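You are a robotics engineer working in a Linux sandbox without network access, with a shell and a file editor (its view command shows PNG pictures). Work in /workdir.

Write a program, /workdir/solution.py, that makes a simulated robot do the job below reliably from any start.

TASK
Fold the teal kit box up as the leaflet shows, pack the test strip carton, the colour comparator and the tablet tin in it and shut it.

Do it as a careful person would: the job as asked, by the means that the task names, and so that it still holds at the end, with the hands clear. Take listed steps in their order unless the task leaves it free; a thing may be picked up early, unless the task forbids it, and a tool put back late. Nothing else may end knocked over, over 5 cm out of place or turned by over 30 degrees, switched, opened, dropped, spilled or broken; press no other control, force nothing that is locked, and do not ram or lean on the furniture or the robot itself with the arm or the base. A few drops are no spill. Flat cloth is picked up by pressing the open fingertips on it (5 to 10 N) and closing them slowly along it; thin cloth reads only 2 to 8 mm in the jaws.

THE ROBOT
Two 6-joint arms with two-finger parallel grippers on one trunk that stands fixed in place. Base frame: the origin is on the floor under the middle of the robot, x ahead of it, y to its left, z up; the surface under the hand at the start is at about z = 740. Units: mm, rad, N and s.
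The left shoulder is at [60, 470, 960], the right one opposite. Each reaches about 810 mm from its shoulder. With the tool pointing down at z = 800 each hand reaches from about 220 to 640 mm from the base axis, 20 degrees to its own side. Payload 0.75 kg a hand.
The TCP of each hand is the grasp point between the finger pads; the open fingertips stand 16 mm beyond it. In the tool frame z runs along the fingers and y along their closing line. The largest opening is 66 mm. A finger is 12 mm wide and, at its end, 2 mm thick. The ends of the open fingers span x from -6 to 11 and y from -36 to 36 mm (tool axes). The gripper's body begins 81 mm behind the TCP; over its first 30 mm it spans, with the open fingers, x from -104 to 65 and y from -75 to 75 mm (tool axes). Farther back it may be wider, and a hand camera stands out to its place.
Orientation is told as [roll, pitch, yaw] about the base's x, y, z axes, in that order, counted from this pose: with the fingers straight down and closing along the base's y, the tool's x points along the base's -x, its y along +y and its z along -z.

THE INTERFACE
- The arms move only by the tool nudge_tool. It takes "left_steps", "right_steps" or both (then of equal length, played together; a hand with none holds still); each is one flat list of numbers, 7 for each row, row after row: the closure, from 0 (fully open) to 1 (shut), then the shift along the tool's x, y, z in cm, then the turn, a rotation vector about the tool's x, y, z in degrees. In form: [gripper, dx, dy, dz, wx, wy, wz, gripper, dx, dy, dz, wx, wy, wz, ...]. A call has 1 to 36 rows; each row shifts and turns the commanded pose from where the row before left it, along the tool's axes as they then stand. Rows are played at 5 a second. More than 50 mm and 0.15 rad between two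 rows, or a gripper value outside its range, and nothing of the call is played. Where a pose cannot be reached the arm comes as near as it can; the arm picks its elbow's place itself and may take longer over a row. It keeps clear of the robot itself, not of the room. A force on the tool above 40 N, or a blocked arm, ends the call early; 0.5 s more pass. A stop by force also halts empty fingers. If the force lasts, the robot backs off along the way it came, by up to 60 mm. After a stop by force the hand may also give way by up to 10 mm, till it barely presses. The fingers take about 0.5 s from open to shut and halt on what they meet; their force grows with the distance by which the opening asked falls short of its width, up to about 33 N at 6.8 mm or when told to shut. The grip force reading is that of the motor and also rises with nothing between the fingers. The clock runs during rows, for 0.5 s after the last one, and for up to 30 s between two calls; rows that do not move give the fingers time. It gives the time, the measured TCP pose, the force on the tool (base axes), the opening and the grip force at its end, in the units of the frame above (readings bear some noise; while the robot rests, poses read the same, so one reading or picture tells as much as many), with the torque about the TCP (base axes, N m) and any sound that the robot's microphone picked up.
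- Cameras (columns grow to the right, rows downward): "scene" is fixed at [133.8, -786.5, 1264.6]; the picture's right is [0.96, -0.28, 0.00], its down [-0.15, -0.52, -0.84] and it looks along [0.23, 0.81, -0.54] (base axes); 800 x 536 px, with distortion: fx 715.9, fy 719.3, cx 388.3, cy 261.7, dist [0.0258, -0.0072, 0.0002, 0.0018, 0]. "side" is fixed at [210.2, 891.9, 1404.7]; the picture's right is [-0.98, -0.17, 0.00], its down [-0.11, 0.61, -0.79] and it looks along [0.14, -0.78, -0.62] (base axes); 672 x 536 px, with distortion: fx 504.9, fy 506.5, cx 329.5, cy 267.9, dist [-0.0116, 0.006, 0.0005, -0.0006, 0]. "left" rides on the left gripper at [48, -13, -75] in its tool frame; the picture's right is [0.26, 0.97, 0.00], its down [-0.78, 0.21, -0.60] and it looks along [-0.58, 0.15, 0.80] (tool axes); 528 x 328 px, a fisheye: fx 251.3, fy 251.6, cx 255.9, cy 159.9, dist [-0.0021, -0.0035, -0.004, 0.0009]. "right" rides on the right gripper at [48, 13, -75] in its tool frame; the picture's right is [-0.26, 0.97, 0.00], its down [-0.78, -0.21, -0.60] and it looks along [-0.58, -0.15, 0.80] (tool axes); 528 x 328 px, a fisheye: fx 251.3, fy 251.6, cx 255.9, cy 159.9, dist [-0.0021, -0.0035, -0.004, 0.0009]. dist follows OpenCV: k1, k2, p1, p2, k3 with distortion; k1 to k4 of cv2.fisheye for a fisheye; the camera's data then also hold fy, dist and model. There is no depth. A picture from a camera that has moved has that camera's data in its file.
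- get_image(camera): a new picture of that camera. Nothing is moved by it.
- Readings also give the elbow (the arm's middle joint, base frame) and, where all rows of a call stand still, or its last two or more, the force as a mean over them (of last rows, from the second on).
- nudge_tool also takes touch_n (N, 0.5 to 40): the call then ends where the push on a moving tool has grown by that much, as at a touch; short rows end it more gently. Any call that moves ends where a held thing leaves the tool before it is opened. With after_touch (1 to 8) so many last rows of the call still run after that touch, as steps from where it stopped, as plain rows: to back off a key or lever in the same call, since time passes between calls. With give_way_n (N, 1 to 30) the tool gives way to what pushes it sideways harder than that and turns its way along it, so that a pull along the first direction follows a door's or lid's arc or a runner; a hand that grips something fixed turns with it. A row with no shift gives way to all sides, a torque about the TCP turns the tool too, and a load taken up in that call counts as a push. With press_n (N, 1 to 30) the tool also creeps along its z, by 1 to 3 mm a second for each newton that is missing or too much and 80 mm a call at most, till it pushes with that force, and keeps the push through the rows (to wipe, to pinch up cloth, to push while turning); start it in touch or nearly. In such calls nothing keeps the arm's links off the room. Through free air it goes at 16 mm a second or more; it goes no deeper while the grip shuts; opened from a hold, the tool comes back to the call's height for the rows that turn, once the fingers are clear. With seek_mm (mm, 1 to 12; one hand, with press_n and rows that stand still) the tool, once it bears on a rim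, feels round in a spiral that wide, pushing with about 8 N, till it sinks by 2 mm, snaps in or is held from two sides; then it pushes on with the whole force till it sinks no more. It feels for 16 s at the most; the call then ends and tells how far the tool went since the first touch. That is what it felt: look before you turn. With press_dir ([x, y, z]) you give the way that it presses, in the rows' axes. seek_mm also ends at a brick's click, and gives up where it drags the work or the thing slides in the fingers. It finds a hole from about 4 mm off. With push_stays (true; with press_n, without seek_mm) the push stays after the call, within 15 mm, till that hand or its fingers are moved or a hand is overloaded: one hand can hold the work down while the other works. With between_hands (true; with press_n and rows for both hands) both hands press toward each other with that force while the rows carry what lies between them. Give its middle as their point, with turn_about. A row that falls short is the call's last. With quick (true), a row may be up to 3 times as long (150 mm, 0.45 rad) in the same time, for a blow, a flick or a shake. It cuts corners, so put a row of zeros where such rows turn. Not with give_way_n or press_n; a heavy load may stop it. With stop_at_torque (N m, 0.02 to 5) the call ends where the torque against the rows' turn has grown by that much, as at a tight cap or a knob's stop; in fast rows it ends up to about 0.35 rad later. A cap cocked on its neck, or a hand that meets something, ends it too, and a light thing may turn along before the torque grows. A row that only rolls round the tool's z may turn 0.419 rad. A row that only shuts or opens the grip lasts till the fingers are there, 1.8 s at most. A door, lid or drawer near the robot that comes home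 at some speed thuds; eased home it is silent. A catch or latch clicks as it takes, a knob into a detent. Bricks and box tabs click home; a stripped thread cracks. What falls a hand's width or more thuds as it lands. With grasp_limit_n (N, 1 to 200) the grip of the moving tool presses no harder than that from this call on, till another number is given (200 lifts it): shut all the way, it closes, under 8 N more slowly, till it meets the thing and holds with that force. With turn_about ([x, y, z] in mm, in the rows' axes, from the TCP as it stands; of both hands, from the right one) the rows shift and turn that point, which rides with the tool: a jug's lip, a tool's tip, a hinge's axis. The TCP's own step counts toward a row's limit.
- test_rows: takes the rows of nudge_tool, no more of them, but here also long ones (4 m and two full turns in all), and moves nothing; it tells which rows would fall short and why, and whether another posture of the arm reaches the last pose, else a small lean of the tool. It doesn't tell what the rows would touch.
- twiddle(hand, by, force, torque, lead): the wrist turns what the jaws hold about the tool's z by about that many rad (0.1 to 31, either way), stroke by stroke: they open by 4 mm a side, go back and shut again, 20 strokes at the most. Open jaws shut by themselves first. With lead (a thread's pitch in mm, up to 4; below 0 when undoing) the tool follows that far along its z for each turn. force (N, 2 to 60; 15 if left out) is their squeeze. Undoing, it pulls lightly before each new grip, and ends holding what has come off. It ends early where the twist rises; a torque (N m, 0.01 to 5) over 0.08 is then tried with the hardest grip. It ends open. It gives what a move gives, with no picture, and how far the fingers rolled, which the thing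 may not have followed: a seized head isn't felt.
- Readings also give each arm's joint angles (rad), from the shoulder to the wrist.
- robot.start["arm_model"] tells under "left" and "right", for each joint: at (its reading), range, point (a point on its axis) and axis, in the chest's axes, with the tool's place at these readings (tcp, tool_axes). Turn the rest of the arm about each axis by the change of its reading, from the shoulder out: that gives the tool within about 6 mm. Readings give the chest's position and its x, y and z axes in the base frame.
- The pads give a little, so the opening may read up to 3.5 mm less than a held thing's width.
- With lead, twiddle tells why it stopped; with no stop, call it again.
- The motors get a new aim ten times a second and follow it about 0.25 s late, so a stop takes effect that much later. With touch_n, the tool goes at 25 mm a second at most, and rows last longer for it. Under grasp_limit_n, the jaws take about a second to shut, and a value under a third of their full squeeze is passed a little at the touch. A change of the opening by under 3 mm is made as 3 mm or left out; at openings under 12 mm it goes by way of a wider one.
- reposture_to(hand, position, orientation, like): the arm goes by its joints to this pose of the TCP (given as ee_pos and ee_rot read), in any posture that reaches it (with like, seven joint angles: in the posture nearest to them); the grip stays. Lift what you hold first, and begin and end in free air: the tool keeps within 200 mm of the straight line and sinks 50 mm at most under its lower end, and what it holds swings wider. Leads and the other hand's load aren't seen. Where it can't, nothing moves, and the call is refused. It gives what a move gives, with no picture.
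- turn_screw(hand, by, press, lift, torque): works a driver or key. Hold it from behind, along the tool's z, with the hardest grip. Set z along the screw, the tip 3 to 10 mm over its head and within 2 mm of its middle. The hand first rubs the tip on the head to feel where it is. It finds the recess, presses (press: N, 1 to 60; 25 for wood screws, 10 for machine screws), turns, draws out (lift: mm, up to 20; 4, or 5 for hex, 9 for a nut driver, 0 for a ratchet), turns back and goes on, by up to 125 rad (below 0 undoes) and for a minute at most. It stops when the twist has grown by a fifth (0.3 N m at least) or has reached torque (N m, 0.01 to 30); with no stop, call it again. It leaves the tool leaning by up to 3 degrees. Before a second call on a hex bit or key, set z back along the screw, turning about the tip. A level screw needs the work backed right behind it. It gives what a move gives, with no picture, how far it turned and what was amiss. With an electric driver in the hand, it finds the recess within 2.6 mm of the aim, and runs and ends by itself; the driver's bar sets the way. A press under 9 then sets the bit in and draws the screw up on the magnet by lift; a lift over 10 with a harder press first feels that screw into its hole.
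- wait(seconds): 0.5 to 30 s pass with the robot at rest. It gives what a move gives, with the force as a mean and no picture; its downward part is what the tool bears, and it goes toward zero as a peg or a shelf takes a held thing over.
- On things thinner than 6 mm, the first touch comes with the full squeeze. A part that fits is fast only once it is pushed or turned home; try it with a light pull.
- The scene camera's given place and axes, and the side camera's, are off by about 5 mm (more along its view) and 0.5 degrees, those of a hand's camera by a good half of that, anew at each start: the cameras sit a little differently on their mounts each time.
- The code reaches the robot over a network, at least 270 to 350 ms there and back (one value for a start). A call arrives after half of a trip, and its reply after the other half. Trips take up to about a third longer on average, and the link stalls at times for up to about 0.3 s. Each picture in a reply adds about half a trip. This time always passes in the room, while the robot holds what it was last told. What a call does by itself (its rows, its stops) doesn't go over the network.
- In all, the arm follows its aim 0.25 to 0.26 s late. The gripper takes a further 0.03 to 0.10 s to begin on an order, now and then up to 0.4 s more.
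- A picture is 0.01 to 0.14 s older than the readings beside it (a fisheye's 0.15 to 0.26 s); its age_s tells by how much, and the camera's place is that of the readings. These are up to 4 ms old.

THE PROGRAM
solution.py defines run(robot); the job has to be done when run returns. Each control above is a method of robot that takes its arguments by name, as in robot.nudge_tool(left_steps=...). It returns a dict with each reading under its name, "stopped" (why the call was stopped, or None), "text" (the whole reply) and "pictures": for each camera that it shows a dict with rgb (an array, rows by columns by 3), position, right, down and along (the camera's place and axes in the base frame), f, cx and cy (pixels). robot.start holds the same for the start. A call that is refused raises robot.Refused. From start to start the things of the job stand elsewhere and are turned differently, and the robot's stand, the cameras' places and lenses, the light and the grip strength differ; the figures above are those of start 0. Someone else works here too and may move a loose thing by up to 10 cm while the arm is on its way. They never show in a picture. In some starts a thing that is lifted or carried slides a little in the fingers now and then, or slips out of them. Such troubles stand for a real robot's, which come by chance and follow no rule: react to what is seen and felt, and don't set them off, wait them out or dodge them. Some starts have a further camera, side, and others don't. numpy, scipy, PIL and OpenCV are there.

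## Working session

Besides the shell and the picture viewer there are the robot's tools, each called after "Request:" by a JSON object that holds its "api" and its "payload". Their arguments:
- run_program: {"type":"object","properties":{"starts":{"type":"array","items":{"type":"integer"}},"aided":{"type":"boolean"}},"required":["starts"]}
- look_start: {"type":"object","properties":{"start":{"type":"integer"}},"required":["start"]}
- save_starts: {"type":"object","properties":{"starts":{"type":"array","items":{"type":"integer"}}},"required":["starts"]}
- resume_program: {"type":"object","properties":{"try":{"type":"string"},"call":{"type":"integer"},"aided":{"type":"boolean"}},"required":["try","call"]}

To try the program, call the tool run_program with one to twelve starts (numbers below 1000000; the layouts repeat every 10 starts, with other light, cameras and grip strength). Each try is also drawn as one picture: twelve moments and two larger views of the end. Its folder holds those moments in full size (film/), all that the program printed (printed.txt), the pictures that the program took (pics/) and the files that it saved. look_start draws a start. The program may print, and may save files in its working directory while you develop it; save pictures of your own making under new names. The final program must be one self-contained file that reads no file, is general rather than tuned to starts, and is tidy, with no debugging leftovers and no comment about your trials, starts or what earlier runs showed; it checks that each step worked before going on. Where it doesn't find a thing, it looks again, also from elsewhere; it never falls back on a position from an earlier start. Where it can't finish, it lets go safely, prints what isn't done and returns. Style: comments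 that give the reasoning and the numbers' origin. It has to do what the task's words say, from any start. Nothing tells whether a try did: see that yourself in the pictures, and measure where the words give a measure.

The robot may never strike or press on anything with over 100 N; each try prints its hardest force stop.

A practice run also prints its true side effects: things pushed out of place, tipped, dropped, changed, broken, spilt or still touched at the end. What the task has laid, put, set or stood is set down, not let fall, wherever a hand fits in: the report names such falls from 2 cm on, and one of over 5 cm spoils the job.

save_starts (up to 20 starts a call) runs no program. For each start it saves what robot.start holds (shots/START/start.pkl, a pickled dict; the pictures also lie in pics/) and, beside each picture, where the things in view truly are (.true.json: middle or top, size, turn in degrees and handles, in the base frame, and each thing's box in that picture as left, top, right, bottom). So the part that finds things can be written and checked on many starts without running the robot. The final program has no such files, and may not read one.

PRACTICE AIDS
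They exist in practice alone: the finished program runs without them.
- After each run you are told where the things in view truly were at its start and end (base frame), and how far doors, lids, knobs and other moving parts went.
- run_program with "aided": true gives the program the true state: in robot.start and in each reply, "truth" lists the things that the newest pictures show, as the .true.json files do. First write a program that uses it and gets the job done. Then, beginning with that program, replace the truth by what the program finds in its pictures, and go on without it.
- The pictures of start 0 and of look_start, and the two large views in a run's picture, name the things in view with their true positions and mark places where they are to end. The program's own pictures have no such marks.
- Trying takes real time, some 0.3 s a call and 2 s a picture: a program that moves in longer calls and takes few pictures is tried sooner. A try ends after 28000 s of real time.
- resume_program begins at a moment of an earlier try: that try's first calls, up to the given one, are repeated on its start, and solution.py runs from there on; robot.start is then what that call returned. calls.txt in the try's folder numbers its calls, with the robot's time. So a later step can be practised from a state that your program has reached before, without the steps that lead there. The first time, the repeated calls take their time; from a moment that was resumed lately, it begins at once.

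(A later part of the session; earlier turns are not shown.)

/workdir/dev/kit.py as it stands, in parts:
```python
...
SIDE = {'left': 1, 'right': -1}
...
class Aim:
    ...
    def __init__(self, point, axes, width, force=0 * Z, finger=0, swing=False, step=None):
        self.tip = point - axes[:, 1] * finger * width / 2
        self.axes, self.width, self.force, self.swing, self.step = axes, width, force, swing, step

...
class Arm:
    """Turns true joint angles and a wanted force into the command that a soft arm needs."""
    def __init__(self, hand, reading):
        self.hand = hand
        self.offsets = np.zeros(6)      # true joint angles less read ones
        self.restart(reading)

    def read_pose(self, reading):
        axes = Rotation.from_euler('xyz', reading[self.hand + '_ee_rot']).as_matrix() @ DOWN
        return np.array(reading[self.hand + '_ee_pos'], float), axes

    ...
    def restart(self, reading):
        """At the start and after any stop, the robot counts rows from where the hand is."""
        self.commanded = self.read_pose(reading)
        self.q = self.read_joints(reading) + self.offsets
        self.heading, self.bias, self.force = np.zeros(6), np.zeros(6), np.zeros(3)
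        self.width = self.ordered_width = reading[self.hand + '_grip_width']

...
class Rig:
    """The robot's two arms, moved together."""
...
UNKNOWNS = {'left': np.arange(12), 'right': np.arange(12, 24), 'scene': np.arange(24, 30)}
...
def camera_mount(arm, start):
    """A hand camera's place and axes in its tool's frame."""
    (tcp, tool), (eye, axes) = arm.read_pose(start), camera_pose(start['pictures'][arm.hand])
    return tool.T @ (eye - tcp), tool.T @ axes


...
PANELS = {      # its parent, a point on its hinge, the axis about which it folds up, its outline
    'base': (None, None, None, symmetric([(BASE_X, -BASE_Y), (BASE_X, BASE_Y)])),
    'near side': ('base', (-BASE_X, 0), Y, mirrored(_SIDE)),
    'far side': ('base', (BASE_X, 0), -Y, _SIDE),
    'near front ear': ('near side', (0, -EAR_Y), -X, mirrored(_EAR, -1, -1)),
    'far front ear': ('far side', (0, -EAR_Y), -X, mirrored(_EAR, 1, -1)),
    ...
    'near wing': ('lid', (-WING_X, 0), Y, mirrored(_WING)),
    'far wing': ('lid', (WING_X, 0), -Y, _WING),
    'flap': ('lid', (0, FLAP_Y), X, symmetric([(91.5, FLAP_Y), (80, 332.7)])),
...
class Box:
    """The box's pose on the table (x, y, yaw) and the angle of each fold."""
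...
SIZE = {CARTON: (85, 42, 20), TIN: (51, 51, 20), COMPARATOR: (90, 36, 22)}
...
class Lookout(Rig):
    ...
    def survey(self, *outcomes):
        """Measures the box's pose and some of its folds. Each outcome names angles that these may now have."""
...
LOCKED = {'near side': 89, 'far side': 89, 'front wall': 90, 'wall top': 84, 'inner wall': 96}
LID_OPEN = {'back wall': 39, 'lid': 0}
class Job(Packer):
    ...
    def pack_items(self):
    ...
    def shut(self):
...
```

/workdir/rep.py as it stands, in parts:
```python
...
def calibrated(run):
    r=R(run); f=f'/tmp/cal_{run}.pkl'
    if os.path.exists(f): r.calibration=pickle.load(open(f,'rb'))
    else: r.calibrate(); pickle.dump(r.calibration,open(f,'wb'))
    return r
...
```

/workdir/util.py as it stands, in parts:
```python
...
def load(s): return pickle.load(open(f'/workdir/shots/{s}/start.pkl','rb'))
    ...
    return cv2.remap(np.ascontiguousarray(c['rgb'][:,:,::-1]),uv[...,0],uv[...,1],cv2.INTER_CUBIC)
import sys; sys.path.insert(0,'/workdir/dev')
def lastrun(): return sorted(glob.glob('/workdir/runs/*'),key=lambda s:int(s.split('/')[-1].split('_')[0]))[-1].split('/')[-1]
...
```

View /workdir/runs/077_start71/film.png

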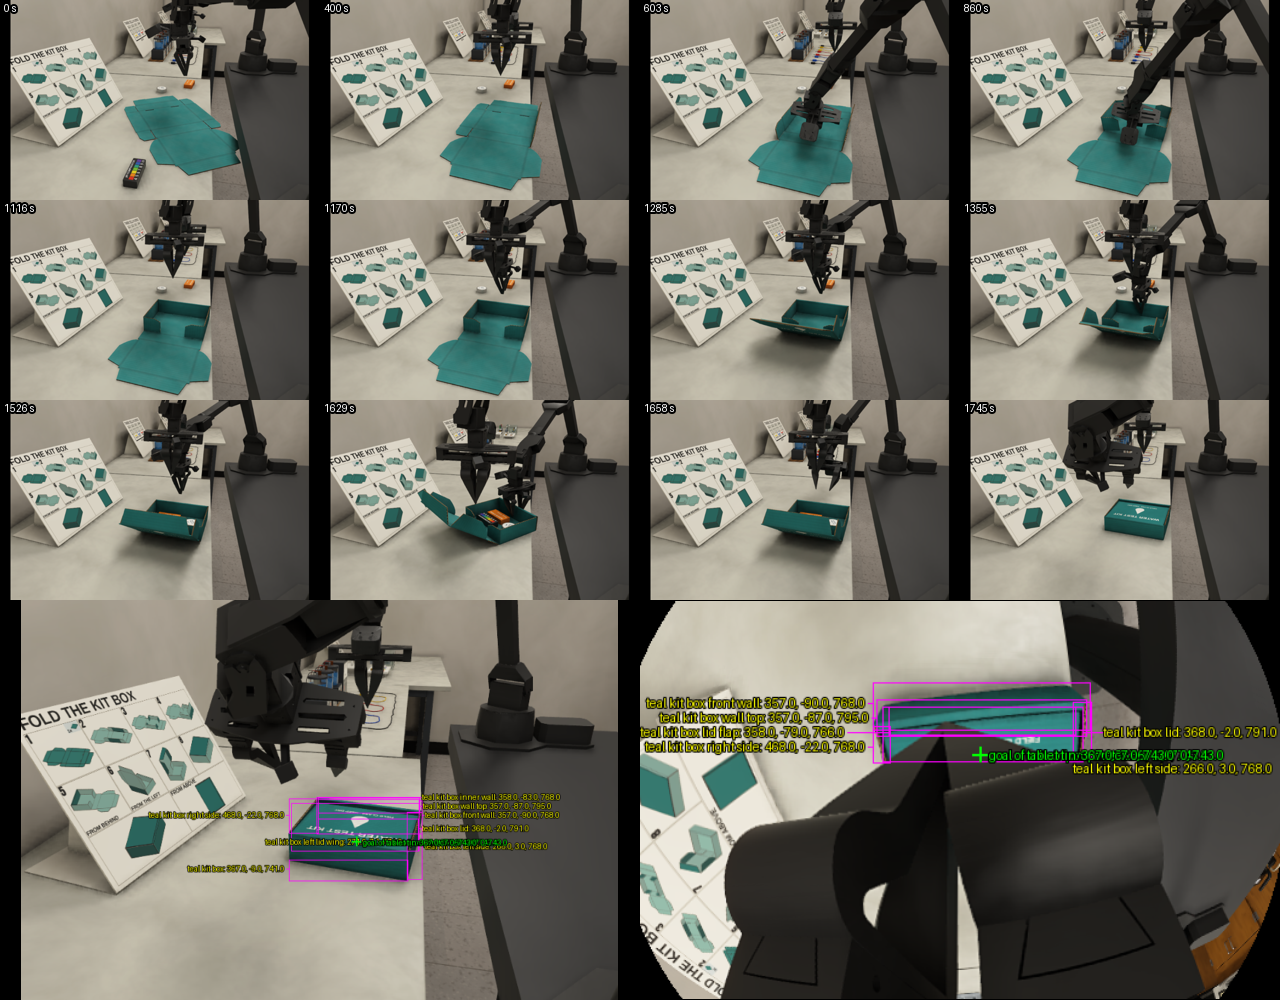

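```bash
cd /workdir; cat src/p5_folds.py
```

```text
STRIP = ('front wall', 'wall top', 'inner wall')


class Folder(Lookout):
    """Folds the box.

    A crease springs back to about 0.6 of the angle at which it was held for 8 s, so each one is
    held well beyond its place. Places are given in the box's frame, and follow from the blank's
    outline and the fingers' size.
    """

    creased = pressed = False       # what the front wall's pictures cannot tell

    def reach_for(self, hand, aim, way=Z, far=80, near=14):
        """Comes up to an aim from one side and learns there by how much the arm falls short."""
        self.move({hand: aim.but(way * far, swing=True)})
        self.check_unmoved()
        self.move({hand: aim.but(way * near)}, 20, trim=True)
        self.check_unmoved()

    def feel_table(self, hand, aim):
        """How much higher than the aim, which is meant to touch the table, the hand finds it."""
        self.reach_for(hand, aim, near=12)
        self.move({hand: [aim, aim.but(force=-4 * Z)]}, 4)
        return (self.arms[hand].reached(self.reading) - aim.tip)[2]

    def check_unmoved(self):
        """Someone may have moved the box since it was last seen, unless a hand holds it."""
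        if not self.holding and agreement([self.view('scene')], self.box) < .4:
            raise Setback('the box has been moved')

    def hold_down(self, hand, x, y, along, closing, force=20):
        """Pins the base to the table. With the joints' friction in the reading, 20 N stays under the stop at 40."""
        aim = Aim(self.box.at(x, y, 3), self.box.tool(along, closing), 0)
        self.reach_for(hand, aim)
        self.holding[hand] = aim.but(force=-force * Z)
        self.move({hand: [aim, self.holding[hand]]}, 5)

    def bracing(self, force=0 * Z):
        """The holding hand's aim, with a force against the other hand's push."""
        return {hand: aim.but(force=aim.force + force) for hand, aim in self.holding.items()}

    def release(self):
        for hand in list(self.holding):
            aim = self.holding.pop(hand).but(force=0 * Z)
            aim.width = aim.width or 36 * (self.width(hand) > 5)
            self.move({hand: [aim, aim, aim.but(Z * 15), aim.but(Z * 15, back=100, step=30)]}, 6)

    def lies_at(self, x, y, yaw, slack=1):
        """The tolerances are about what a drag by two fingertips can keep."""
        return (np.abs(self.box.pose - [x, y, np.radians(yaw)]) < slack * np.array([8, 10, .06])).all()

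    def slide_blank(self, x, y, yaw):
        """Drags the blank by two fingertips, one on the lid and one on the base. They slip a little."""
        goal = np.array([x, y, np.radians(yaw)])
        way = [Box(self.box.pose + u * (goal - self.box.pose)) for u in np.linspace(0, 1, 5)]
        aims = {}
        for hand, spot in (('left', 200), ('right', -25)):
            points = [box.at(0, spot, 3) for box in way]
            farthest = max(points, key=lambda point: np.linalg.norm(point - shoulder(hand)))
            axes = upright(hand, farthest + Z * 60) @ DOWN
            # The joints' friction adds to the push of a hand that moves away from its shoulder, and takes
            # from that of one coming back.
            heading = unit(points[-1] - points[0])
            push = 10 - 4 * heading @ unit(points[0] - shoulder(hand))
            aims[hand] = [Aim(point, axes, 0, 7 * heading - push * Z) for point in points]
        first, last = ({hand: path[k].but(force=0 * Z) for hand, path in aims.items()} for k in (0, -1))
        self.move({hand: [aim.but(Z * 70, swing=True), aim.but(Z * 14, step=15)] for hand, aim in first.items()},
                  trim=True)
        self.check_unmoved()
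        self.move({hand: [first[hand], path[0].but(force=path[0].force * Z), *path] for hand, path in aims.items()}, 6)
        self.move({hand: [aim, aim.but(Z * 15), aim.but(Z * 80, step=30)] for hand, aim in last.items()}, 6)

    # A panel that lies flat on the table is prised up by its edge: a fingertip slides along the
    # table, pushes on the edge toward the hinge, and carries it up by friction. So the push has to
    # be several times the lift, and it grows with each try.

    def edge_aims(self, hinge, out, length, axes, finger):
        """Gives the aim of a finger at the edge of a panel that stands at an angle, or deep behind it."""
        hinge = self.box.at(*hinge, HALF_CARD)
        across = np.cross(out, Z)
        along = unit(axes[:, 2] - across * (axes[:, 2] @ across))

        def at(angle, deep=0, gap=0, inward=0, onward=0, down=0, width=OPEN):
            radial, normal = out * cos(angle) + Z * sin(angle), Z * cos(angle) - out * sin(angle)
            behind = deep * (along if along @ normal < 0 else -radial)
            point = hinge + radial * length - normal * HALF_CARD + behind + gap * out
            return Aim(point, axes, width, onward * normal - inward * radial - down * Z, finger)

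        return at

    def prise(self, hand, at, out, push, down, lift, top):
        """Starts 7 mm off the edge, which is twice what the calibration leaves in doubt, and lifts to the top angle."""
        self.reach_for(hand, at(0, gap=7))
        self.move({hand: [at(0, gap=7), at(0, gap=7, down=2), at(0, inward=3, down=2), at(0, inward=.7 * push, down=3)],
                   **self.bracing(out * .3 * push)}, 3)
        self.move({hand: at(0, inward=push, down=down), **self.bracing(out * .5 * push)}, 3)
        self.move({hand: [at(a, inward=push, onward=lift * (1 + a / 40)) for a in range(0, top + 1, 5)]}, 6)
        self.wait(3)
        clear = at(top - 25, gap=12)
        self.move({hand: [at(top - 10, inward=4, onward=2), at(top - 20), clear, clear.but(Z * 80, step=30)],
                   **self.bracing()}, 6)

    def take_side(self, name):
        """One hand holds the base down; the other, which is returned with its aims, works on a side wall.

        The first leans away, to leave room. The second hardly leans along the edge, or only a corner
        of its fingertip would bear on the card.
        """
        if name == 'near side':
            self.hold_down('right', 55, 25, [.05, .75, -1], Y, 23)
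            hand, sx, y = 'left', -1, 35
        else:
            self.hold_down('left', -25, -40, [.15, -.75, -1], Y, 23)
            hand, sx, y = 'right', 1, -50
        out, axes = sx * self.box.axes[:, 0], self.box.tool([-.21 * sx, .08 * sx, -1], sx * X)
        return hand, self.edge_aims((sx * BASE_X, y), out, WALL, axes, 1), out

    def prise_side(self, name):
        self.prise(*self.take_side(name), push=16 + 2 * self.tries, down=10, lift=3, top=40)

    def fold_side(self, name):
        """The finger goes behind the raised edge and takes the wall over to 135 degrees."""
        hand, at, _ = self.take_side(name)
        start = min(self.box.angles[name], 65)
        deep = min(14, WALL * sin(start) - 1)
        self.reach_for(hand, at(start, deep, gap=12), near=10)
        rising = [at(a, np.interp(a, [start, 70], [deep, 14]), inward=np.interp(a, [45, 75], [6, 0]), onward=3)
                  for a in np.linspace(start, 90, 8)[1:]]
        # The hand closes half way, or its other finger would meet the base.
        over = [at(a, 14, onward=4, width=32) for a in np.linspace(90, 135, 5)]
        self.move({hand: [at(start, deep, gap=9), at(start, deep, inward=6, onward=1), *rising, *over]}, 7)
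        self.wait(8)
        back = [at(a, 14, width=32) for a in np.linspace(135, 60, 5)]
        self.move({hand: [*back, back[-1].but(Z * 70, step=30)]}, 10)

    def fold_ear(self, name):
        """Pinches an ear from above, 40 mm from its hinge, and twists it in by 150 degrees."""
        sx, sy = (-1 if 'near' in name else 1), (-1 if 'front' in name else 1)
        if sy < 0:
            self.hold_down('left', 0, 60, [.15, -.55, -1], -X, 15)
        else:
            self.hold_down('right', 0, -48, [0, .45, -1], X, 15)
        hand = 'right' if sy < 0 else 'left'

        def at(angle, width, x=104):
            twist = turn(Z * np.radians(sx * sy * angle))
            point = np.array([sx * x, sy * EAR_Y, 27]) + twist @ Y * sy * 40
            return Aim(self.box.at(*point), self.box.axes @ twist @ tool_axes(-Z, X * sx * sy), width)

        # The side wall leans outward, and the pinch draws it upright.
        start, top_x = self.box.angles[name], BASE_X + 45 * cos(self.box.angles[PANELS[name][0]])
        self.reach_for(hand, at(start, 34, top_x), far=70, near=38)
        self.move({hand: [at(start, 34, top_x), at(start, 16, 103)]}, 10)
        self.pinch(hand, at(start, 0, 102))
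        self.move({hand: [at(a, 0, np.interp(a, [0, 45], [102, 104])) for a in np.linspace(start, 150, 16)[1:]]}, 15)
        self.wait(8)
        loose = at(90, 20)
        self.move({hand: [*(at(a, 0) for a in range(140, 89, -10)), loose, loose, loose.but(Z * 70, step=30)]}, 15)

    # The front wall, the wall top and the inner wall lie in one strip, and are the right hand's.

    def hold_behind_front(self, y=30):
        self.hold_down('left', 0, y, [.15, -.8, -1], -X)

    def stands(self):
        """Let go, the front wall springs back to about 50 degrees unless its tabs are in their slots."""
        return self.box.angles['front wall'] > 78

    def strip_end(self):
        """The height of the strip's end over the table."""
        return self.box.on('inner wall', 0, INNER_END, -HALF_CARD)[2] - TABLE

    def bend(self):
        """The two close creases' angles together; pictures cannot tell them apart."""
        return self.box.angles['wall top'] + self.box.angles['inner wall']

    def prise_strip(self):
        """The strip bends at all three creases, so that its end turns about a point 118 mm from the middle."""
        self.hold_behind_front()
        out = -self.box.axes[:, 1]
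        at = self.edge_aims((0, -118), out, -INNER_END - 118, self.box.tool([0, .21, -1], Y), -1)
        self.prise('right', at, out, push=15 + 3 * self.tries, down=6, lift=2, top=30)

    def strip_aim(self, wall, top, inner, deep, width=0, finger=0):
        """The fingers lie along the inner wall and reach so deep from its end, with the creases at these angles."""
        strip = self.box.folded(dict(zip(STRIP, (wall, top, inner))))
        return Aim(strip.on('inner wall', 0, INNER_END + deep, finger * HALF_CARD),
                   strip.turns[INDEX['inner wall']] @ tool_axes(Y, Z), width, finger=finger)

    def pinch(self, hand, aim):
        self.move({hand: [aim.but(width=12), aim, aim, aim]}, 8)
        if not 1 < self.width(hand) < 4.5:      # one layer of card, less the pads' give
            raise Setback('the card is not between the fingers')

    def raise_strip(self):
        """Takes the strip by its end and stands it up straight, so that it is the lowest crease that gives."""
        self.hold_behind_front(10)
        # The fingers slope by 47 degrees at least, which keeps the gripper off the table.
        wall = max(5, self.box.angles['front wall'])
        bend = max(47 - wall, self.bend())
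        lifted, out = self.strip_aim(wall, 0, bend, 20, OPEN, -1), -self.box.axes[:, 1]
        end = Aim(self.box.on('inner wall', 0, INNER_END, -HALF_CARD), lifted.axes, OPEN, finger=-1)
        height = max(4.5, self.strip_end() - 20 * sin(wall + bend))
        under = end.but(back=(height - self.strip_end()) / sin(wall + bend))
        # So sloping a finger would dig in if it were pushed along the table. It feels for it, and keeps over it.
        under = under.but(Z * self.feel_table('right', under.but(out * 25 - Z * height)))
        self.move({'right': [under.but(out * 25 + Z * 10), under.but(out * 20)]}, 5, trim=True)
        self.move({'right': [under.but(out * 4), under.but(Z * 3), lifted]}, 6, trim=True)
        self.move({'right': self.strip_aim(wall, 0, bend, 20, 30, -1)}, 8)
        self.pinch('right', self.strip_aim(wall, 0, bend, 20))
        self.move({'right': [self.strip_aim(wall + (72 - wall) * u, 0, bend * (1 - u), 24)
                             for u in np.linspace(0, 1, 6)[1:]]}, 8)
        self.wait(8)
        easing, loose = self.strip_aim(57, 3, 3, 24), self.strip_aim(42, 6, 6, 24, 30)
        self.move({'right': [easing, loose.but(width=0), loose, loose, loose.but(back=60, step=20)]}, 8)

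    def crease_strip(self):
        """Creases the wall top under a pinch across it, or the inner wall's crease would take all the bend."""
        self.hold_behind_front()
        wall, bend = self.box.angles['front wall'], self.bend()
        astride = self.strip_aim(wall, bend, 0, 58, 30)
        self.reach_for('right', astride, -astride.axes[:, 2], far=110, near=20)
        self.move({'right': astride}, 5, trim=True)
        self.pinch('right', astride.but(width=0))
        # The front wall goes down again meanwhile, so that the hand does not lean into the other one.
        self.move({'right': [self.strip_aim(wall + (6 - wall) * u, bend + (119 - bend) * u, 0, 57.5)
                             for u in np.linspace(0, 1, 9)[1:]]}, 10)
        self.wait(8)
        self.creased = True
        easing, loose = self.strip_aim(16, 90, 0, 57), self.strip_aim(25, 72, 0, 57, 30)
        self.move({'right': [easing, loose.but(width=0), loose, loose, loose.but(back=80, step=20)]}, 8)

    def roll_strip(self):
        """One finger raises the front wall from outside; closing, the other draws the inner wall in."""
        self.hold_behind_front()

        def at(y, z, width, tilt=0, finger=-1):
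            return Aim(self.box.at(0, y, z), self.box.tool([0, sin(tilt), -cos(tilt)], Y), width, finger=finger)

        def on_wall(angle, height, width, tilt):
            point = self.box.folded({'front wall': angle}).on('front wall', 0, -BASE_Y - height, -HALF_CARD)
            return at(0, 0, width, tilt).but(point - self.box.at(0, 0, 0))

        start = max(45, self.box.angles['front wall'] + 5)
        self.move({'right': [at(-150, 125, OPEN, 10).but(swing=True), at(-190, 110, OPEN, 25), at(-185, 60, OPEN, 25),
                             at(-165, 18, OPEN, 35).but(step=15)]}, trim=True)
        for path in ([at(-150, 6, OPEN, 35), at(-126, 6, OPEN, 35),     # under the strip, which leans outward
                      on_wall(start - 5, 44, OPEN, 35), on_wall(start, 44, OPEN, 35)],
                     [on_wall(max(start, 60), 44, OPEN, 40), on_wall(75, 44, OPEN, 50)],
                     [on_wall(82, 44, OPEN, 58)],       # tilted so far, the upper finger clears the strip's end
                     [on_wall(80, 25, OPEN, 58)]):
            self.move({'right': path}, 6, trim=True)
        self.move({'right': [on_wall(82, 18, 62, 48), on_wall(84, 18, 52, 35), on_wall(86, 18, 43, 20),
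                             on_wall(88, 18, 34, 8), on_wall(89, 17, 24, 0), on_wall(90, 16, 16, 0)]}, 4)
        shut = at(-77, 16, 0, finger=0)
        for _ in range(5):
            self.move({'right': [shut] * 4}, 4)
            self.wait(6)
            if self.width('right') < 11:    # the two walls and the ears between them are 10 mm thick
                break
            # The inner wall has stuck half way. Its crease gives with time, and a lower grip has more leverage.
            self.move({'right': [at(-71, 22, 30, finger=0)] * 2}, 6, trim=True)
            self.move({'right': at(-70, 15, 30, finger=0)}, 4)
        # Two hands that both hold the box fast would strain against each other.
        self.holding['left'].force = -8 * Z
        self.move(self.holding)
        self.ease_tabs_in()

    def ease_tabs_in(self):
        """A hard grip flattens the double wall, so that its tabs pass their slots. Easing it lets them in."""
        shut = self.front_wall_aim(self.box).but(Z * -2)
        for push, grip in enumerate((200, 14, 10, 8, 6, 5, 4, 3), 15):
            self.move({'right': [shut.but(force=-push * Z)] * 4}, 4, grasp_limit_n=grip)
        loose = shut.but(width=36)
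        self.move({'right': [shut, loose, loose, loose.but(Z * 80, step=30)]}, 6, grasp_limit_n=200)

    def press_tabs(self):
        """A push on the wall top drives the tabs home, each with a click; one on its inner edge levels it."""
        for y in (-75, -71):
            top = Aim(self.box.at(0, y, 57), self.box.tool(-Z, -X), 50)
            self.reach_for('right', top, far=60, near=10)
            self.move({'right': [top, top.but(force=-21 * Z)]}, 4)
            self.wait(8)
            self.move({'right': [top, top.but(Z * 10), top.but(Z * 60, step=30)]}, 4)
        self.pressed = True
        if self.clicks < 2:
            self.hold_front_wall()
            del self.holding['right']
            self.ease_tabs_in()

    # From here on the box is held by its double front wall.

    def front_wall_aim(self, box, tilt=0):
        """The grip on the front wall, with the box tipped forward about its front edge."""
        tip = turn(X * np.radians(tilt))
        point, axes = box.at(*(tip @ [0, 5, 18] - Y * 83)), box.axes @ tip @ DOWN
        return Aim(point, upright('right', point, axes) @ axes, 0)

    def hold_front_wall(self):
        grip = self.front_wall_aim(self.box)
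        self.reach_for('right', grip.but(width=36), near=4)
        self.move({'right': [grip.but(width=36), grip, grip, grip]}, 6)
        self.holding['right'] = grip
        if not 6 < self.width('right') < 12:    # the double wall, less the pads' give
            raise Setback('the front wall is not between the fingers')

    def shift_box(self, x, y, yaw):
        self.hold_front_wall()
        self.holding['right'] = self.front_wall_aim(Box([x, y, np.radians(yaw)]))
        self.move(self.holding, 8)

    def raise_back_wall(self):
        """Tipping the box lifts the flap off the table; the left hand's finger goes under it and swings the lid up."""
        self.hold_front_wall()

        def at(y, z, lean):
            return Aim(self.box.at(0, y, z), self.box.tool([0, -sin(lean), -cos(lean)], Y), OPEN, finger=1)

        def under(angle):       # under the middle of the flap, 228 mm from the back wall's hinge
            return at(BASE_Y + 228 * cos(angle) + HALF_CARD * sin(angle),
                      HALF_CARD + 228 * sin(angle) - HALF_CARD * cos(angle), np.interp(angle, [25, 90], [45, 10]))

        self.move({'left': at(355, 90, 45).but(swing=True)})
        self.move({'right': self.front_wall_aim(self.box, 7)}, 3)
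        self.move({'left': at(355, 22, 45)}, 15, trim=True)
        self.move({'left': [at(345, 15, 45), at(312, 15, 45), under(10)]}, 10)
        self.holding['right'].force = -4 * Z
        self.move({'left': under(18), **self.holding}, 6)
        self.move({'left': [under(a) for a in np.linspace(18, 97, 9)[1:]]}, 15)
        self.wait(8)
        self.move({'left': [*(under(a) for a in np.linspace(97, 50, 5)[1:]), under(50).but(back=60)]}, 20)

    def pinch_and_fold(self, at, start, top, rest):
        """The left hand takes a panel between its fingers, holds it at the top angle and lets it come back."""
        self.hold_front_wall()
        path = [at(a) for a in (*np.linspace(start, top, 15), *np.linspace(top, rest, 6))]
        # Of the two ways round, the one that keeps the last joint farther from its stop.
        path = min(path, [aim.flipped() for aim in path],
                   key=lambda aims: max(abs(aim.joints('left')[5]) for aim in aims))
        self.reach_for('left', path[0].but(width=60), -path[0].axes[:, 2], near=40)
        self.move({'left': [path[0].but(width=width) for width in (60, 30)]}, 10)
        self.pinch('left', path[0])
        self.move({'left': path[1:15]}, 15)
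        self.wait(8)
        loose = path[-1].but(width=26)
        self.move({'left': [*path[16:], loose, loose, loose.but(back=80, step=30)]}, 15)

    def fold_wing(self, name):
        """The fingers come along the wing's crease and take only its far corner, to fit between it and the lid.

        A wing that rests at less than 82 degrees lands on the side wall when the lid is shut.
        """
        sx = -1 if name == 'near wing' else 1

        def at(angle):
            box = self.box.folded({name: angle})
            axes = box.turns[INDEX[name]] @ tool_axes([-sx * sin(5), -cos(5), 0], -Z)
            return Aim(box.on(name, sx * (WING_X + 39), 256), axes, 0)

        self.pinch_and_fold(at, self.box.angles[name], 158, 90)

    def fold_flap(self, name):
        def at(angle):
            box = self.box.folded({name: angle})
            return Aim(box.on(name, 0, FLAP_Y + 7), box.turns[INDEX[name]] @ tool_axes(-Y, -Z), 0)

        self.pinch_and_fold(at, self.box.angles[name], 112, 68)

    def lid_aim(self, wall, lid, radius, pitch, width=0):
        """The upper fingertip is on the outside of the lid, so far from its hinge; the fingers slope by pitch."""
        point = self.box.folded({'back wall': wall, 'lid': lid}).on('lid', 0, LID_Y + radius, -HALF_CARD)
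        axes = self.box.tool([0, -cos(pitch), -sin(pitch)], [0, sin(pitch), -cos(pitch)])
        return Aim(point, axes, width, finger=-1)

    def swing_lid(self):
        """The left hand brings the lid over to 54 degrees, and the back wall upright. Gives the aim that holds both."""
        wall, lid, at = self.box.angles['back wall'], self.box.angles['lid'], self.lid_aim
        stop, behind = at(90, 54, 46, 35, OPEN), self.box.axes[:, 1]
        if wall + lid > 70:     # so steep a lid leaves the hand room to come straight from behind
            self.move({'left': [stop.but(behind * 170 + Z * 120, swing=True), stop.but(behind * 125)]}, trim=True)
        else:
            pitch = max(20, lid + 8)
            under = at(wall - 10, lid, 125, pitch)
            self.move({'left': [at(0, 0, 0, 45).but(swing=True, tip=self.box.at(0, 340, 230)),
                                under.but(tip=self.box.at(0, 340, under.tip[2] - TABLE + 10))]}, trim=True)
            self.move({'left': under}, 15, trim=True)
            self.move({'left': [at(a, lid, 125, pitch) for a in np.linspace(wall, 90, 5)]}, 15, trim=True)
            self.move({'left': [at(90, max(lid, 15), 120, 26), at(90, max(lid, 30), 120, 32),
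                                at(90, max(lid, 32), 118, 42, OPEN)]}, 8, trim=True)
            # The upper finger slides down the lid, until the lower one can back up the back wall.
            self.move({'left': [at(90, 42, 85, 52, OPEN), at(90, 52, 47, 60, OPEN)]}, 8, trim=True)
        self.move({'left': stop}, 8, trim=True)
        return stop

    def shut_lid(self):
        """The left hand swings the lid over from behind; the right tucks the flap in and presses the lid home."""
        def astride(lid, flap, on_lid, on_flap):
            """One fingertip on the lid and one on the flap, so far from the crease between them."""
            box = self.box.folded({'back wall': 90, 'lid': lid, 'flap': flap})
            upper = box.on('lid', 0, FLAP_Y - on_lid, -HALF_CARD)
            lower = box.on('flap', 0, FLAP_Y + on_flap, -HALF_CARD)
            axes = tool_axes(np.cross(upper - lower, self.box.axes[:, 0]), upper - lower)
            return Aim(upper, axes, np.linalg.norm(upper - lower), finger=1)

        ahead = -self.box.axes[:, 1]
        on_wall = Aim(self.box.at(0, -76, 60), self.box.tool([0, 1, -1.1], X), 50)
        self.reach_for('right', on_wall, far=50, near=12)
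        self.holding['right'] = on_wall.but(force=-14 * Z)
        self.move({'right': [on_wall, self.holding['right']]}, 4)
        stop = self.swing_lid()
        self.holding = {'left': stop}
        waiting = astride(54, 55, 25, 32)
        self.move({'right': [on_wall, on_wall.but(Z * 5), on_wall.but(Z * 35 + ahead * 60, step=20)]}, 6)
        self.move({'right': [on_wall.but(Z * 105 + ahead * 80), waiting.but(back=60, swing=True),
                             waiting.but(back=15)]}, trim=True)
        # The flap's tip meets the front wall with the lid at 72 degrees. By then it has to point inward.
        for lid, flap, on_lid, on_flap in ((56, 60, 25, 32), (58, 80, 24, 28), (60, 100, 23, 26), (62, 118, 22, 24),
                                           (68, 118, 22, 24), (74, 118, 22, 23), (79, 112, 22, 20)):
            push = ahead * np.interp(flap, [60, 118], [0, 4])
            self.move({'right': astride(lid, flap, on_lid, on_flap), 'left': stop.but(force=push)}, 6, trim=True)
        self.press_lid()
        self.move({'left': [stop.but(back=80), stop.but(Z * 80, back=80)]})

    def press_lid(self):
        """One fingertip comes down on the wall top, and keeps the other from pushing the lid below it."""
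        flush = Aim(self.box.at(0, -68, 56), self.box.tool([0, .05, -1], Y), 18)
        if not self.holding:
            self.move({'right': flush.but(Z * 90, swing=True)})
        self.move({'right': flush.but(Z * 27), **self.holding}, 6, trim=True)
        self.move({'right': [flush, flush.but(force=-10 * Z)]}, 4)
        self.wait(8)
        self.holding = {'right': flush}
```

```bash
cd /workdir; python3 - <<'E'
import difflib
def seq(run):
    L=[l.split() for l in open(f'runs/{run}/calls.txt') if l[0].isdigit()]
    out=[];t0=0;cur=[]
    # segments that end with a run of pictures
    S=[(int(l[0]),float(l[1]),l[3]) for l in L]
    return S
for run in ('077_start71','076_start61'):
    S=seq(run); print(run)
    line='';t=0
    k=0
    segs=[];cur=[]
    for i,(n,tt,c) in enumerate(S):
        cur.append((n,tt-t,c)); t=tt
        if i>=2 and all(S[i-j][2]=='get_image' for j in range(3)): segs.append(cur); cur=[]
    for s in segs: print(s[0][0],' '.join('i' if c=='get_image' else ('w' if c=='wait' else '')+f'{d:.0f}' for n,d,c in s)[:150])
E
```

```text
077_start71
1 6 i i i
5 4 i i 6 i i 8 2 i i 8 3 i i 7 i i 6 i i 8 1 i i i
30 2 i i i
34 2 i i 3 i i 3 i i 3 i i 3 i i 3 i i 3 i i 3 i i 3 i i 3 i i 3 i i 3 i i 3 i i 3 i i 7 2 i 2 i 3 i 2 2 8 i 2 2 3 2 i 2 i 2 4 i i i
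99 7 i 8 2 3 7 i i i
108 7 i 5 3 7 i i i
116 5 i 2 i 4 9 4 2 3 2 4 w4 4 4 8 4 i i i
135 5 i 2 i 3 8 5 2 7 w9 4 4 8 4 i i i
152 8 i 7 3 7 i i i
160 8 i 4 3 7 i i i
168 5 i 2 i 4 8 3 2 3 2 4 4 9 3 i i i
185 5 i 2 i 3 8 3 2 4 2 4 w4 4 4 8 3 i i i
204 5 i 2 i 4 9 3 2 7 w9 4 4 9 3 i i i
221 8 i 5 3 6 i i i
229 9 i 2 i 3 3 1 2 2 7 w9 4 4 9 1 i i i
247 9 1 i 2 i 3 8 4 1 2 2 7 w9 4 4 9 2 i i i
267 9 2 i 2 i 3 3 1 2 2 7 w9 4 4 8 3 i i i
286 9 2 i 2 i 3 8 4 1 2 2 7 w9 4 4 8 3 i i i
306 8 i 2 i 3 5 2 4 1 4 w4 4 4 7 i i i
323 9 i 2 i 3 5 2 2 2 3 1 2 4 w9 3 4 8 i i i
343 9 i 2 i 3 5 2 2 2 6 w9 4 4 7 i i i
360 9 i 2 i 3 7 4 2 2 2 7 2 3 2 2 2 w7 1 2 2 w7 2 2 2 2 2 2 2 2 2 4 4 7 i i i
396 4 i 2 i 3 w9 3 1 i 2 i 3 w9 3 2 i i i
414 9 i 2 i 2 4 2 2 3 2 6 w9 4 3 6 i i i
432 9 i 2 i 2 5 1 3 2 6 w9 4 3 7 i i 2 i i i
452 10 i 2 i 2 9 4 1 2 2 6 w9 4 3 8 i i 2 i i i
473 9 i 2 i 2 4 1 3 2 6 w9 4 3 7 i i 2 i i i
493 6 3 i 2 i 3 i 2 2 8 4 i 3 2 3 2 i 3 i 2 7 i i 2 i i i
520 5 6 i 2 i 3 i 2 2 6 i 2 2 3 2 i 3 i 2 8 i i 2 i i i
546 9 i 2 i 2 3 3 8 2 i i 2 i i i
561 4 5 i 2 i 3 i 2 2 8 3 i 3 2 3 2 i 2 i 2 4 i i 2 i i i
588 5 8 2 i 2 i 4 i 2 i 2 3 3 7 i i 2 i i i
608 8 i 1 i 3 5 2 4 4 3 2 3 6 2 2 2 2 2 2 2 3 3 3 w9 2 3 7 i i 2 i i i
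076_start61
1 6 i i i
5 4 i i 6 i i 8 2 i i 9 3 i i 7 i i 6 i i 9 1 i i i
30 2 i i i
34 3 i i 3 i i 2 i i 3 i i 3 i i 5 2 i 2 i 3 i 2 2 8 i 2 2 3 2 i 2 i 2 4 i i i
72 7 i 8 2 3 7 i i i
81 7 i 5 3 6 i i i
89 5 i 2 i 3 8 4 2 4 2 4 w4 4 4 8 4 i i i
108 6 i 2 i 4 8 4 2 7 w9 4 4 8 4 i i i
125 8 i 6 3 7 i i i
133 8 i 4 3 6 i i i
141 4 i 2 i 3 8 3 2 4 2 3 w4 3 4 8 3 i i i
160 4 i 2 i 3 8 3 2 7 w9 4 4 9 3 i i i
177 8 i 5 3 6 i i i
185 9 i 2 i 3 2 1 2 2 7 w9 4 3 9 1 i i i
203 9 1 i 2 i 3 9 4 1 2 2 7 w9 4 4 9 1 i i i
223 9 3 i 2 i 3 3 1 2 2 7 w9 5 3 8 3 i i i
242 9 2 i 2 i 3 8 4 1 2 2 7 w9 4 4 8 3 i i i
262 8 i 2 i 3 5 2 3 1 4 w4 3 4 7 i i i
279 9 i 2 i 3 5 2 2 2 3 1 2 4 w9 3 4 7 i i i
299 9 i 2 i 3 5 2 2 2 4 w9 4 4 7 i i i
316 9 i 2 i 3 7 4 2 1 2 7 2 2 2 2 w7 1 2 3 w7 2 2 2 2 2 2 2 2 2 4 3 7 i i i
351 4 i 2 i 3 w9 3 1 i 2 i 3 w9 3 2 i i i
369 9 i 2 i 2 4 2 2 2 2 6 w9 4 3 6 i i i
387 8 i 2 i 2 4 1 3 2 6 w9 4 3 7 i i 2 i i i
407 10 i 2 i 3 8 4 1 2 2 6 w9 4 3 8 i i 2 i i i
428 10 i 2 i 2 4 1 2 2 6 w9 4 3 7 i i 2 i i i
448 7 3 i 2 i 3 i 4 3 i i 2 i i i
463 6 i i 2 i i i
470 2 i i 3 i i 2 i i 3 i i 3 i i 3 8 2 i 2 i 10 2 4 i 2 i 3 i 2 2 8 4 i 3 2 3 2 i 3 i 2 7 i i 2 i i i
519 5 6 i 2 i 3 i 2 2 6 i 2 2 3 2 i 3 i 2 8 i i 2 i i i
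545 9 i 2 i 2 3 3 8 2 i i 2 i i i
560 4 5 i 2 i 3 i 2 2 3 4 4 i i 2 i i i
578 6 i i 2 i i i
585 2 i i 3 i i 2 i i 3 i i 3 i i 3 9 4 i 2 i 9 3 6 i 2 i 3 i 2 2 8 3 i 2 2 3 2 i 2 i 2 4 i i 2 i i i
634 5 8 2 i 2 i 4 i 2 i 2 3 3 7 i i 2 i i i
654 8 i 2 i 3 5 2 4 4 3 2 3 6 2 2 2 2 2 2 2 4 3 w9 2 3 7 i i 2 i i i
```

```bash
cd /workdir; sed -n 170,183p runs/077_start71/calls.txt; cat > solution.py <<'E'
def run(robot):
    print({k:v for k,v in robot.start.items() if k in ('stopped','time_s','left_contact_force','right_contact_force','left_ee_pos','right_ee_pos')})
E
```

```text
170 406.6 s nudge_tool
171 406.9 s get_image
172 410.4 s nudge_tool
173 418.9 s nudge_tool
174 422.2 s nudge_tool
175 423.8 s nudge_tool
176 427.2 s nudge_tool
177 428.8 s nudge_tool
178 432.8 s nudge_tool
179 436.6 s nudge_tool
180 445.2 s nudge_tool
181 448.4 s nudge_tool
182 448.7 s get_image
183 449.2 s get_image
```

Request:
{"api": "resume_program", "payload": {"try": "077_start71", "call": 177}}

```text
start 71: the program ran to its end; ended at 429 s after 0 calls; force stops 1, the hardest at 40 N; side effects: none; picture: runs/078_start71/film.png
truly, at the start (base frame, mm): teal kit box middle [410.0, -64.0, 741.0], turned 30.0 degrees; test strip carton middle [358.0, -438.0, 750.0], turned 83.0 degrees; teal kit box inside top [409.0, -62.0, 743.0], turned 30.0 degrees; colour comparator middle [447.0, 292.0, 751.0], turned -91.0 degrees; tablet tin middle [485.0, -324.0, 750.0], turned 111.0 degrees; teal kit box back wall middle [355.0, 30.0, 741.0], turned to -0.0 degrees (shut 90.0, open 0.0); teal kit box lid middle [303.0, 119.0, 741.0], turned to -0.0 degrees (shut 90.0, open 0.0); teal kit box right back ear middle [466.0, 94.0, 741.0], turned to 0.0 degrees (shut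 90.0, open 0.0); teal kit box left back ear middle [245.0, -36.0, 741.0], turned to 0.0 degrees (shut 90.0, open 0.0); teal kit box right lid wing middle [402.0, 181.0, 741.0], turned to 0.0 degrees (shut 90.0, open 0.0); teal kit box left lid wing middle [200.0, 62.0, 741.0], turned to 0.0 degrees (shut 90.0, open 0.0); teal kit box left front ear middle [354.0, -221.0, 741.0], turned to -0.0 degrees (shut 90.0, open 0.0); teal kit box right side middle [520.0, 1.0, 741.0], turned to 0.0 degrees (shut 90.0, open 0.0); teal kit box left side middle [299.0, -129.0, 741.0], turned to 0.0 degrees (shut 90.0, open 0.0); teal kit box lid flap middle [253.0, 203.0, 741.0], turned to 0.0 degrees (shut 90.0, open 0.0); teal kit box inner wall middle [495.0, -208.0, 741.0], turned to -0.0 degrees (shut 90.0, open 0.0)
truly, at the end (base frame, mm): teal kit box middle [339.0, -26.0, 742.0], turned -8.0 degrees; test strip carton middle [358.0, -438.0, 750.0], turned 83.0 degrees; teal kit box inside top [340.0, -24.0, 743.0], turned -8.0 degrees; colour comparator middle [458.0, 450.0, 751.0], turned 0.0 degrees; tablet tin middle [485.0, -324.0, 750.0], turned 111.0 degrees; teal kit box right side middle [466.0, -43.0, 742.0], turned to 0.2 degrees (shut 90.0, open 0.0); teal kit box right front ear middle [452.0, -150.0, 742.0], turned to 0.1 degrees (shut 90.0, open 0.0); teal kit box front wall middle [325.0, -133.0, 742.0], turned to 0.1 degrees (shut 90.0, open 0.0); teal kit box left side middle [234.0, -12.0, 768.0], turned to 79.5 degrees (shut 90.0, open 0.0); teal kit box wall top middle [321.0, -163.0, 742.0], turned to 0.0 degrees (shut 90.0, open 0.0); teal kit box left front ear middle [219.0, -118.0, 767.0], turned to -1.2 degrees (shut 90.0, open 0.0); teal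 kit box inner wall middle [317.0, -192.0, 742.0], turned to 0.0 degrees (shut 90.0, open 0.0); teal kit box back wall middle [354.0, 81.0, 742.0], turned to -0.0 degrees (shut 90.0, open 0.0); teal kit box right back ear middle [481.0, 63.0, 742.0], turned to 0.3 degrees (shut 90.0, open 0.0); teal kit box left back ear middle [248.0, 95.0, 767.0], turned to -1.2 degrees (shut 90.0, open 0.0); teal kit box lid middle [368.0, 183.0, 741.0], turned to 0.0 degrees (shut 90.0, open 0.0)
truly, parts that move: teal kit box back wall turns from 90 (shut) to 0 (open) degrees: -0 at the start, -0 to 0.1 on the way, -0 at the end; teal kit box lid turns from 90 (shut) to 0 (open) degrees: -0 at the start, -0.1 to -0 on the way, 0 at the end; teal kit box right back ear turns from 90 (shut) to 0 (open) degrees: 0 at the start, 0 to 0.3 on the way, 0.3 at the end; teal kit box left back ear turns from 90 (shut) to 0 (open) degrees: 0 at the start, -2.6 to 0.3 on the way, -1.2 at the end; teal kit box right lid wing turns from 90 (shut) to 0 (open) degrees: 0 at the start, 0 to 0.6 on the way, 0.5 at the end; teal kit box left lid wing turns from 90 (shut) to 0 (open) degrees: 0 at the start, 0 to 0.5 on the way, 0.4 at the end; teal kit box left front ear turns from 90 (shut) to 0 (open) degrees: -0 at the start, -2.6 to -0 on the way, -1.2 at the end; teal kit box right side turns from 90 (shut) to 0 (open) degrees: 0 at the start, 0 to 0.3 on the way, 0.2 at the end
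{'stopped': 'stopped in row 3 (left hand): the force on the tool passed its limit at 40 N (the readings are from after the stop); the commanded pose is now the measured one', 'time_s': 428.8, 'left_ee_pos': [300.8, -62.6, 758.5], 'left_contact_force': [0.2, -1.4, 0.2], 'right_ee_pos': [457.1, -92.2, 765.6], 'right_contact_force': [0.9, 0.5, 1.0]}
```

```bash
cd /workdir; cat > solution.py <<'E'
import sys,pickle; sys.path.insert(0,'/workdir/dev')
import util
from kit import *
class T(Job):
    tries=0
    def search_items(s,names):
        super().search_items(names); print('search',{n:None if s.items[n] is None else np.round(s.items[n]*[1,1,57.3]) for n in names})
    def let_go(s): print('LET GO',repr(sys.exc_info()[1])); super().let_go()
def run(robot):
    j=T.__new__(T); Rig.__init__(j,robot); st=util.load(0)
    j.mounts={h:camera_mount(Arm(h,st),st) for h in SIDE}
    j.calibration=pickle.load(open('/tmp/cal_076_start60.pkl','rb'))
    for h,a in j.arms.items():
        pose=a.read_pose(robot.start)
        r=robot.reposture_to(hand=h,position=robot.start[h+'_ee_pos'],orientation=robot.start[h+'_ee_rot'])
        a.offsets=j.calibration[UNKNOWNS[h][:6]]; a.restart(r); a.commanded=pose; j.reading=r
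    j.items=dict.fromkeys(SIZE); j.searches=0; j.table_edge=None; j.creased=j.pressed=True; j.clicks=2
    j.box=Box([357,-5,np.radians(-45)],dict.fromkeys(list(PANELS)[1:7],88)|LOCKED|LID_OPEN|{'near wing':87,'far wing':87,'flap':63})
    j.survey(LID_OPEN); print(j.box.pose)
    j.pack_items(); j.shut(); print('done')
E
```

```text
(no output)
```

Request:
{"api": "resume_program", "payload": {"try": "076_start60", "call": 702}}

```text
start 60: the program crashed; ended at 1737 s after 0 calls; force stops 0; side effects: none; picture: runs/079_start60/film.png
truly, at the start (base frame, mm): teal kit box middle [334.0, 2.0, 741.0], turned -17.0 degrees; test strip carton middle [312.0, -346.0, 750.0], turned 74.0 degrees; teal kit box inside top [334.0, 4.0, 743.0], turned -17.0 degrees; colour comparator middle [425.0, 517.0, 751.0], turned 155.0 degrees; tablet tin middle [423.0, -353.0, 750.0], turned -89.0 degrees; teal kit box back wall middle [365.0, 106.0, 741.0], turned to -0.0 degrees (shut 90.0, open 0.0); teal kit box left back ear middle [243.0, 143.0, 741.0], turned to 0.0 degrees (shut 90.0, open 0.0); teal kit box lid middle [395.0, 204.0, 741.0], turned to 0.0 degrees (shut 90.0, open 0.0); teal kit box left lid wing middle [284.0, 242.0, 741.0], turned to 0.0 degrees (shut 90.0, open 0.0); teal kit box left side middle [211.0, 40.0, 741.0], turned to 0.0 degrees (shut 90.0, open 0.0); teal kit box wall top middle [293.0, -130.0, 741.0], turned to -0.0 degrees (shut 90.0, open 0.0); teal kit box inner wall middle [284.0, -158.0, 741.0], turned to -0.0 degrees (shut 90.0, open 0.0); teal kit box front wall middle [302.0, -101.0, 741.0], turned to -0.0 degrees (shut 90.0, open 0.0); teal kit box right back ear middle [487.0, 68.0, 741.0], turned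 to 0.0 degrees (shut 90.0, open 0.0); teal kit box right lid wing middle [509.0, 173.0, 741.0], turned to 0.0 degrees (shut 90.0, open 0.0); teal kit box right front ear middle [424.0, -138.0, 741.0], turned to -0.0 degrees (shut 90.0, open 0.0)
truly, at the end (base frame, mm): teal kit box middle [357.0, -9.0, 741.0], turned -45.0 degrees; test strip carton middle [367.0, -54.0, 753.0], turned -45.0 degrees; teal kit box inside top [359.0, -8.0, 743.0], turned -45.0 degrees; colour comparator middle [414.0, 595.0, 751.0], turned 152.0 degrees; tablet tin middle [320.0, 29.0, 753.0], turned -126.0 degrees; teal kit box left lid wing middle [414.0, 186.0, 836.0], turned to 88.1 degrees (shut 90.0, open 0.0); teal kit box lid flap middle [532.0, 165.0, 883.0], turned to 63.3 degrees (shut 90.0, open 0.0); teal kit box lid middle [490.0, 123.0, 817.0], turned to -0.5 degrees (shut 90.0, open 0.0); teal kit box wall top middle [302.0, -64.0, 795.0], turned to 88.9 degrees (shut 90.0, open 0.0); teal kit box right front ear middle [353.0, -116.0, 768.0], turned to 89.6 degrees (shut 90.0, open 0.0); teal kit box left back ear middle [363.0, 99.0, 768.0], turned to 85.9 degrees (shut 90.0, open 0.0); teal kit box right side middle [429.0, -81.0, 768.0], turned to 89.2 degrees (shut 90.0, open 0.0); teal kit box front wall middle [299.0, -67.0, 768.0], turned to 89.5 degrees (shut 90.0, open 0.0); teal kit box inner wall middle [304.0, -62.0, 769.0], turned to 90.3 degrees (shut 90.0, open 0.0); teal kit box left side middle [285.0, 63.0, 768.0], turned to 89.2 degrees (shut 90.0, open 0.0); teal kit box back wall middle [430.0, 64.0, 757.0], turned to 35.9 degrees (shut 90.0, open 0.0)
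truly, parts that move: teal kit box back wall turns from 90 (shut) to 0 (open) degrees: -0 at the start, -0.2 to 89.4 on the way, 35.9 at the end; teal kit box left back ear turns from 90 (shut) to 0 (open) degrees: 0 at the start, -3 to 145.7 on the way, 85.9 at the end; teal kit box lid turns from 90 (shut) to 0 (open) degrees: 0 at the start, -8.4 to 10.9 on the way, -0.5 at the end; teal kit box left lid wing turns from 90 (shut) to 0 (open) degrees: 0 at the start, 0 to 148.5 on the way, 88.1 at the end; teal kit box left side turns from 90 (shut) to 0 (open) degrees: 0 at the start, 0 to 136 on the way, 89.2 at the end; teal kit box wall top turns from 90 (shut) to 0 (open) degrees: -0 at the start, -0 to 105.8 on the way, 88.9 at the end; teal kit box inner wall turns from 90 (shut) to 0 (open) degrees: -0 at the start, -0.8 to 109.7 on the way, 90.3 at the end; teal kit box front wall turns from 90 (shut) to 0 (open) degrees: -0 at the start, -0 to 90.5 on the way, 89.5 at the end
Traceback (most recent call last):
  File "solution.py", line 2, in <module>
    import util
ModuleNotFoundError: No module named 'util'
```

```bash
cd /workdir; python3 - <<'E'
import pickle
from rep import *
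st=util.load(0)
pickle.dump(({h:camera_mount(Arm(h,st),st) for h in SIDE},calibrated('076_start60').calibration),open('dev/t60.pkl','wb'))
s=open('solution.py').read()
s=s.replace('import util\n','').replace('; st=util.load(0)','').replace("    j.mounts={h:camera_mount(Arm(h,st),st) for h in SIDE}\n    j.calibration=pickle.load(open('/tmp/cal_076_start60.pkl','rb'))\n","    j.mounts,j.calibration=pickle.load(open('/workdir/dev/t60.pkl','rb'))\n")
open('solution.py','w').write(s)
E
cat solution.py | head -14
```

```text
import sys,pickle; sys.path.insert(0,'/workdir/dev')
from kit import *
class T(Job):
    tries=0
    def search_items(s,names):
        super().search_items(names); print('search',{n:None if s.items[n] is None else np.round(s.items[n]*[1,1,57.3]) for n in names})
    def let_go(s): print('LET GO',repr(sys.exc_info()[1])); super().let_go()
def run(robot):
    j=T.__new__(T); Rig.__init__(j,robot)
    j.mounts,j.calibration=pickle.load(open('/workdir/dev/t60.pkl','rb'))
    for h,a in j.arms.items():
        pose=a.read_pose(robot.start)
        r=robot.reposture_to(hand=h,position=robot.start[h+'_ee_pos'],orientation=robot.start[h+'_ee_rot'])
        a.offsets=j.calibration[UNKNOWNS[h][:6]]; a.restart(r); a.commanded=pose; j.reading=r
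```

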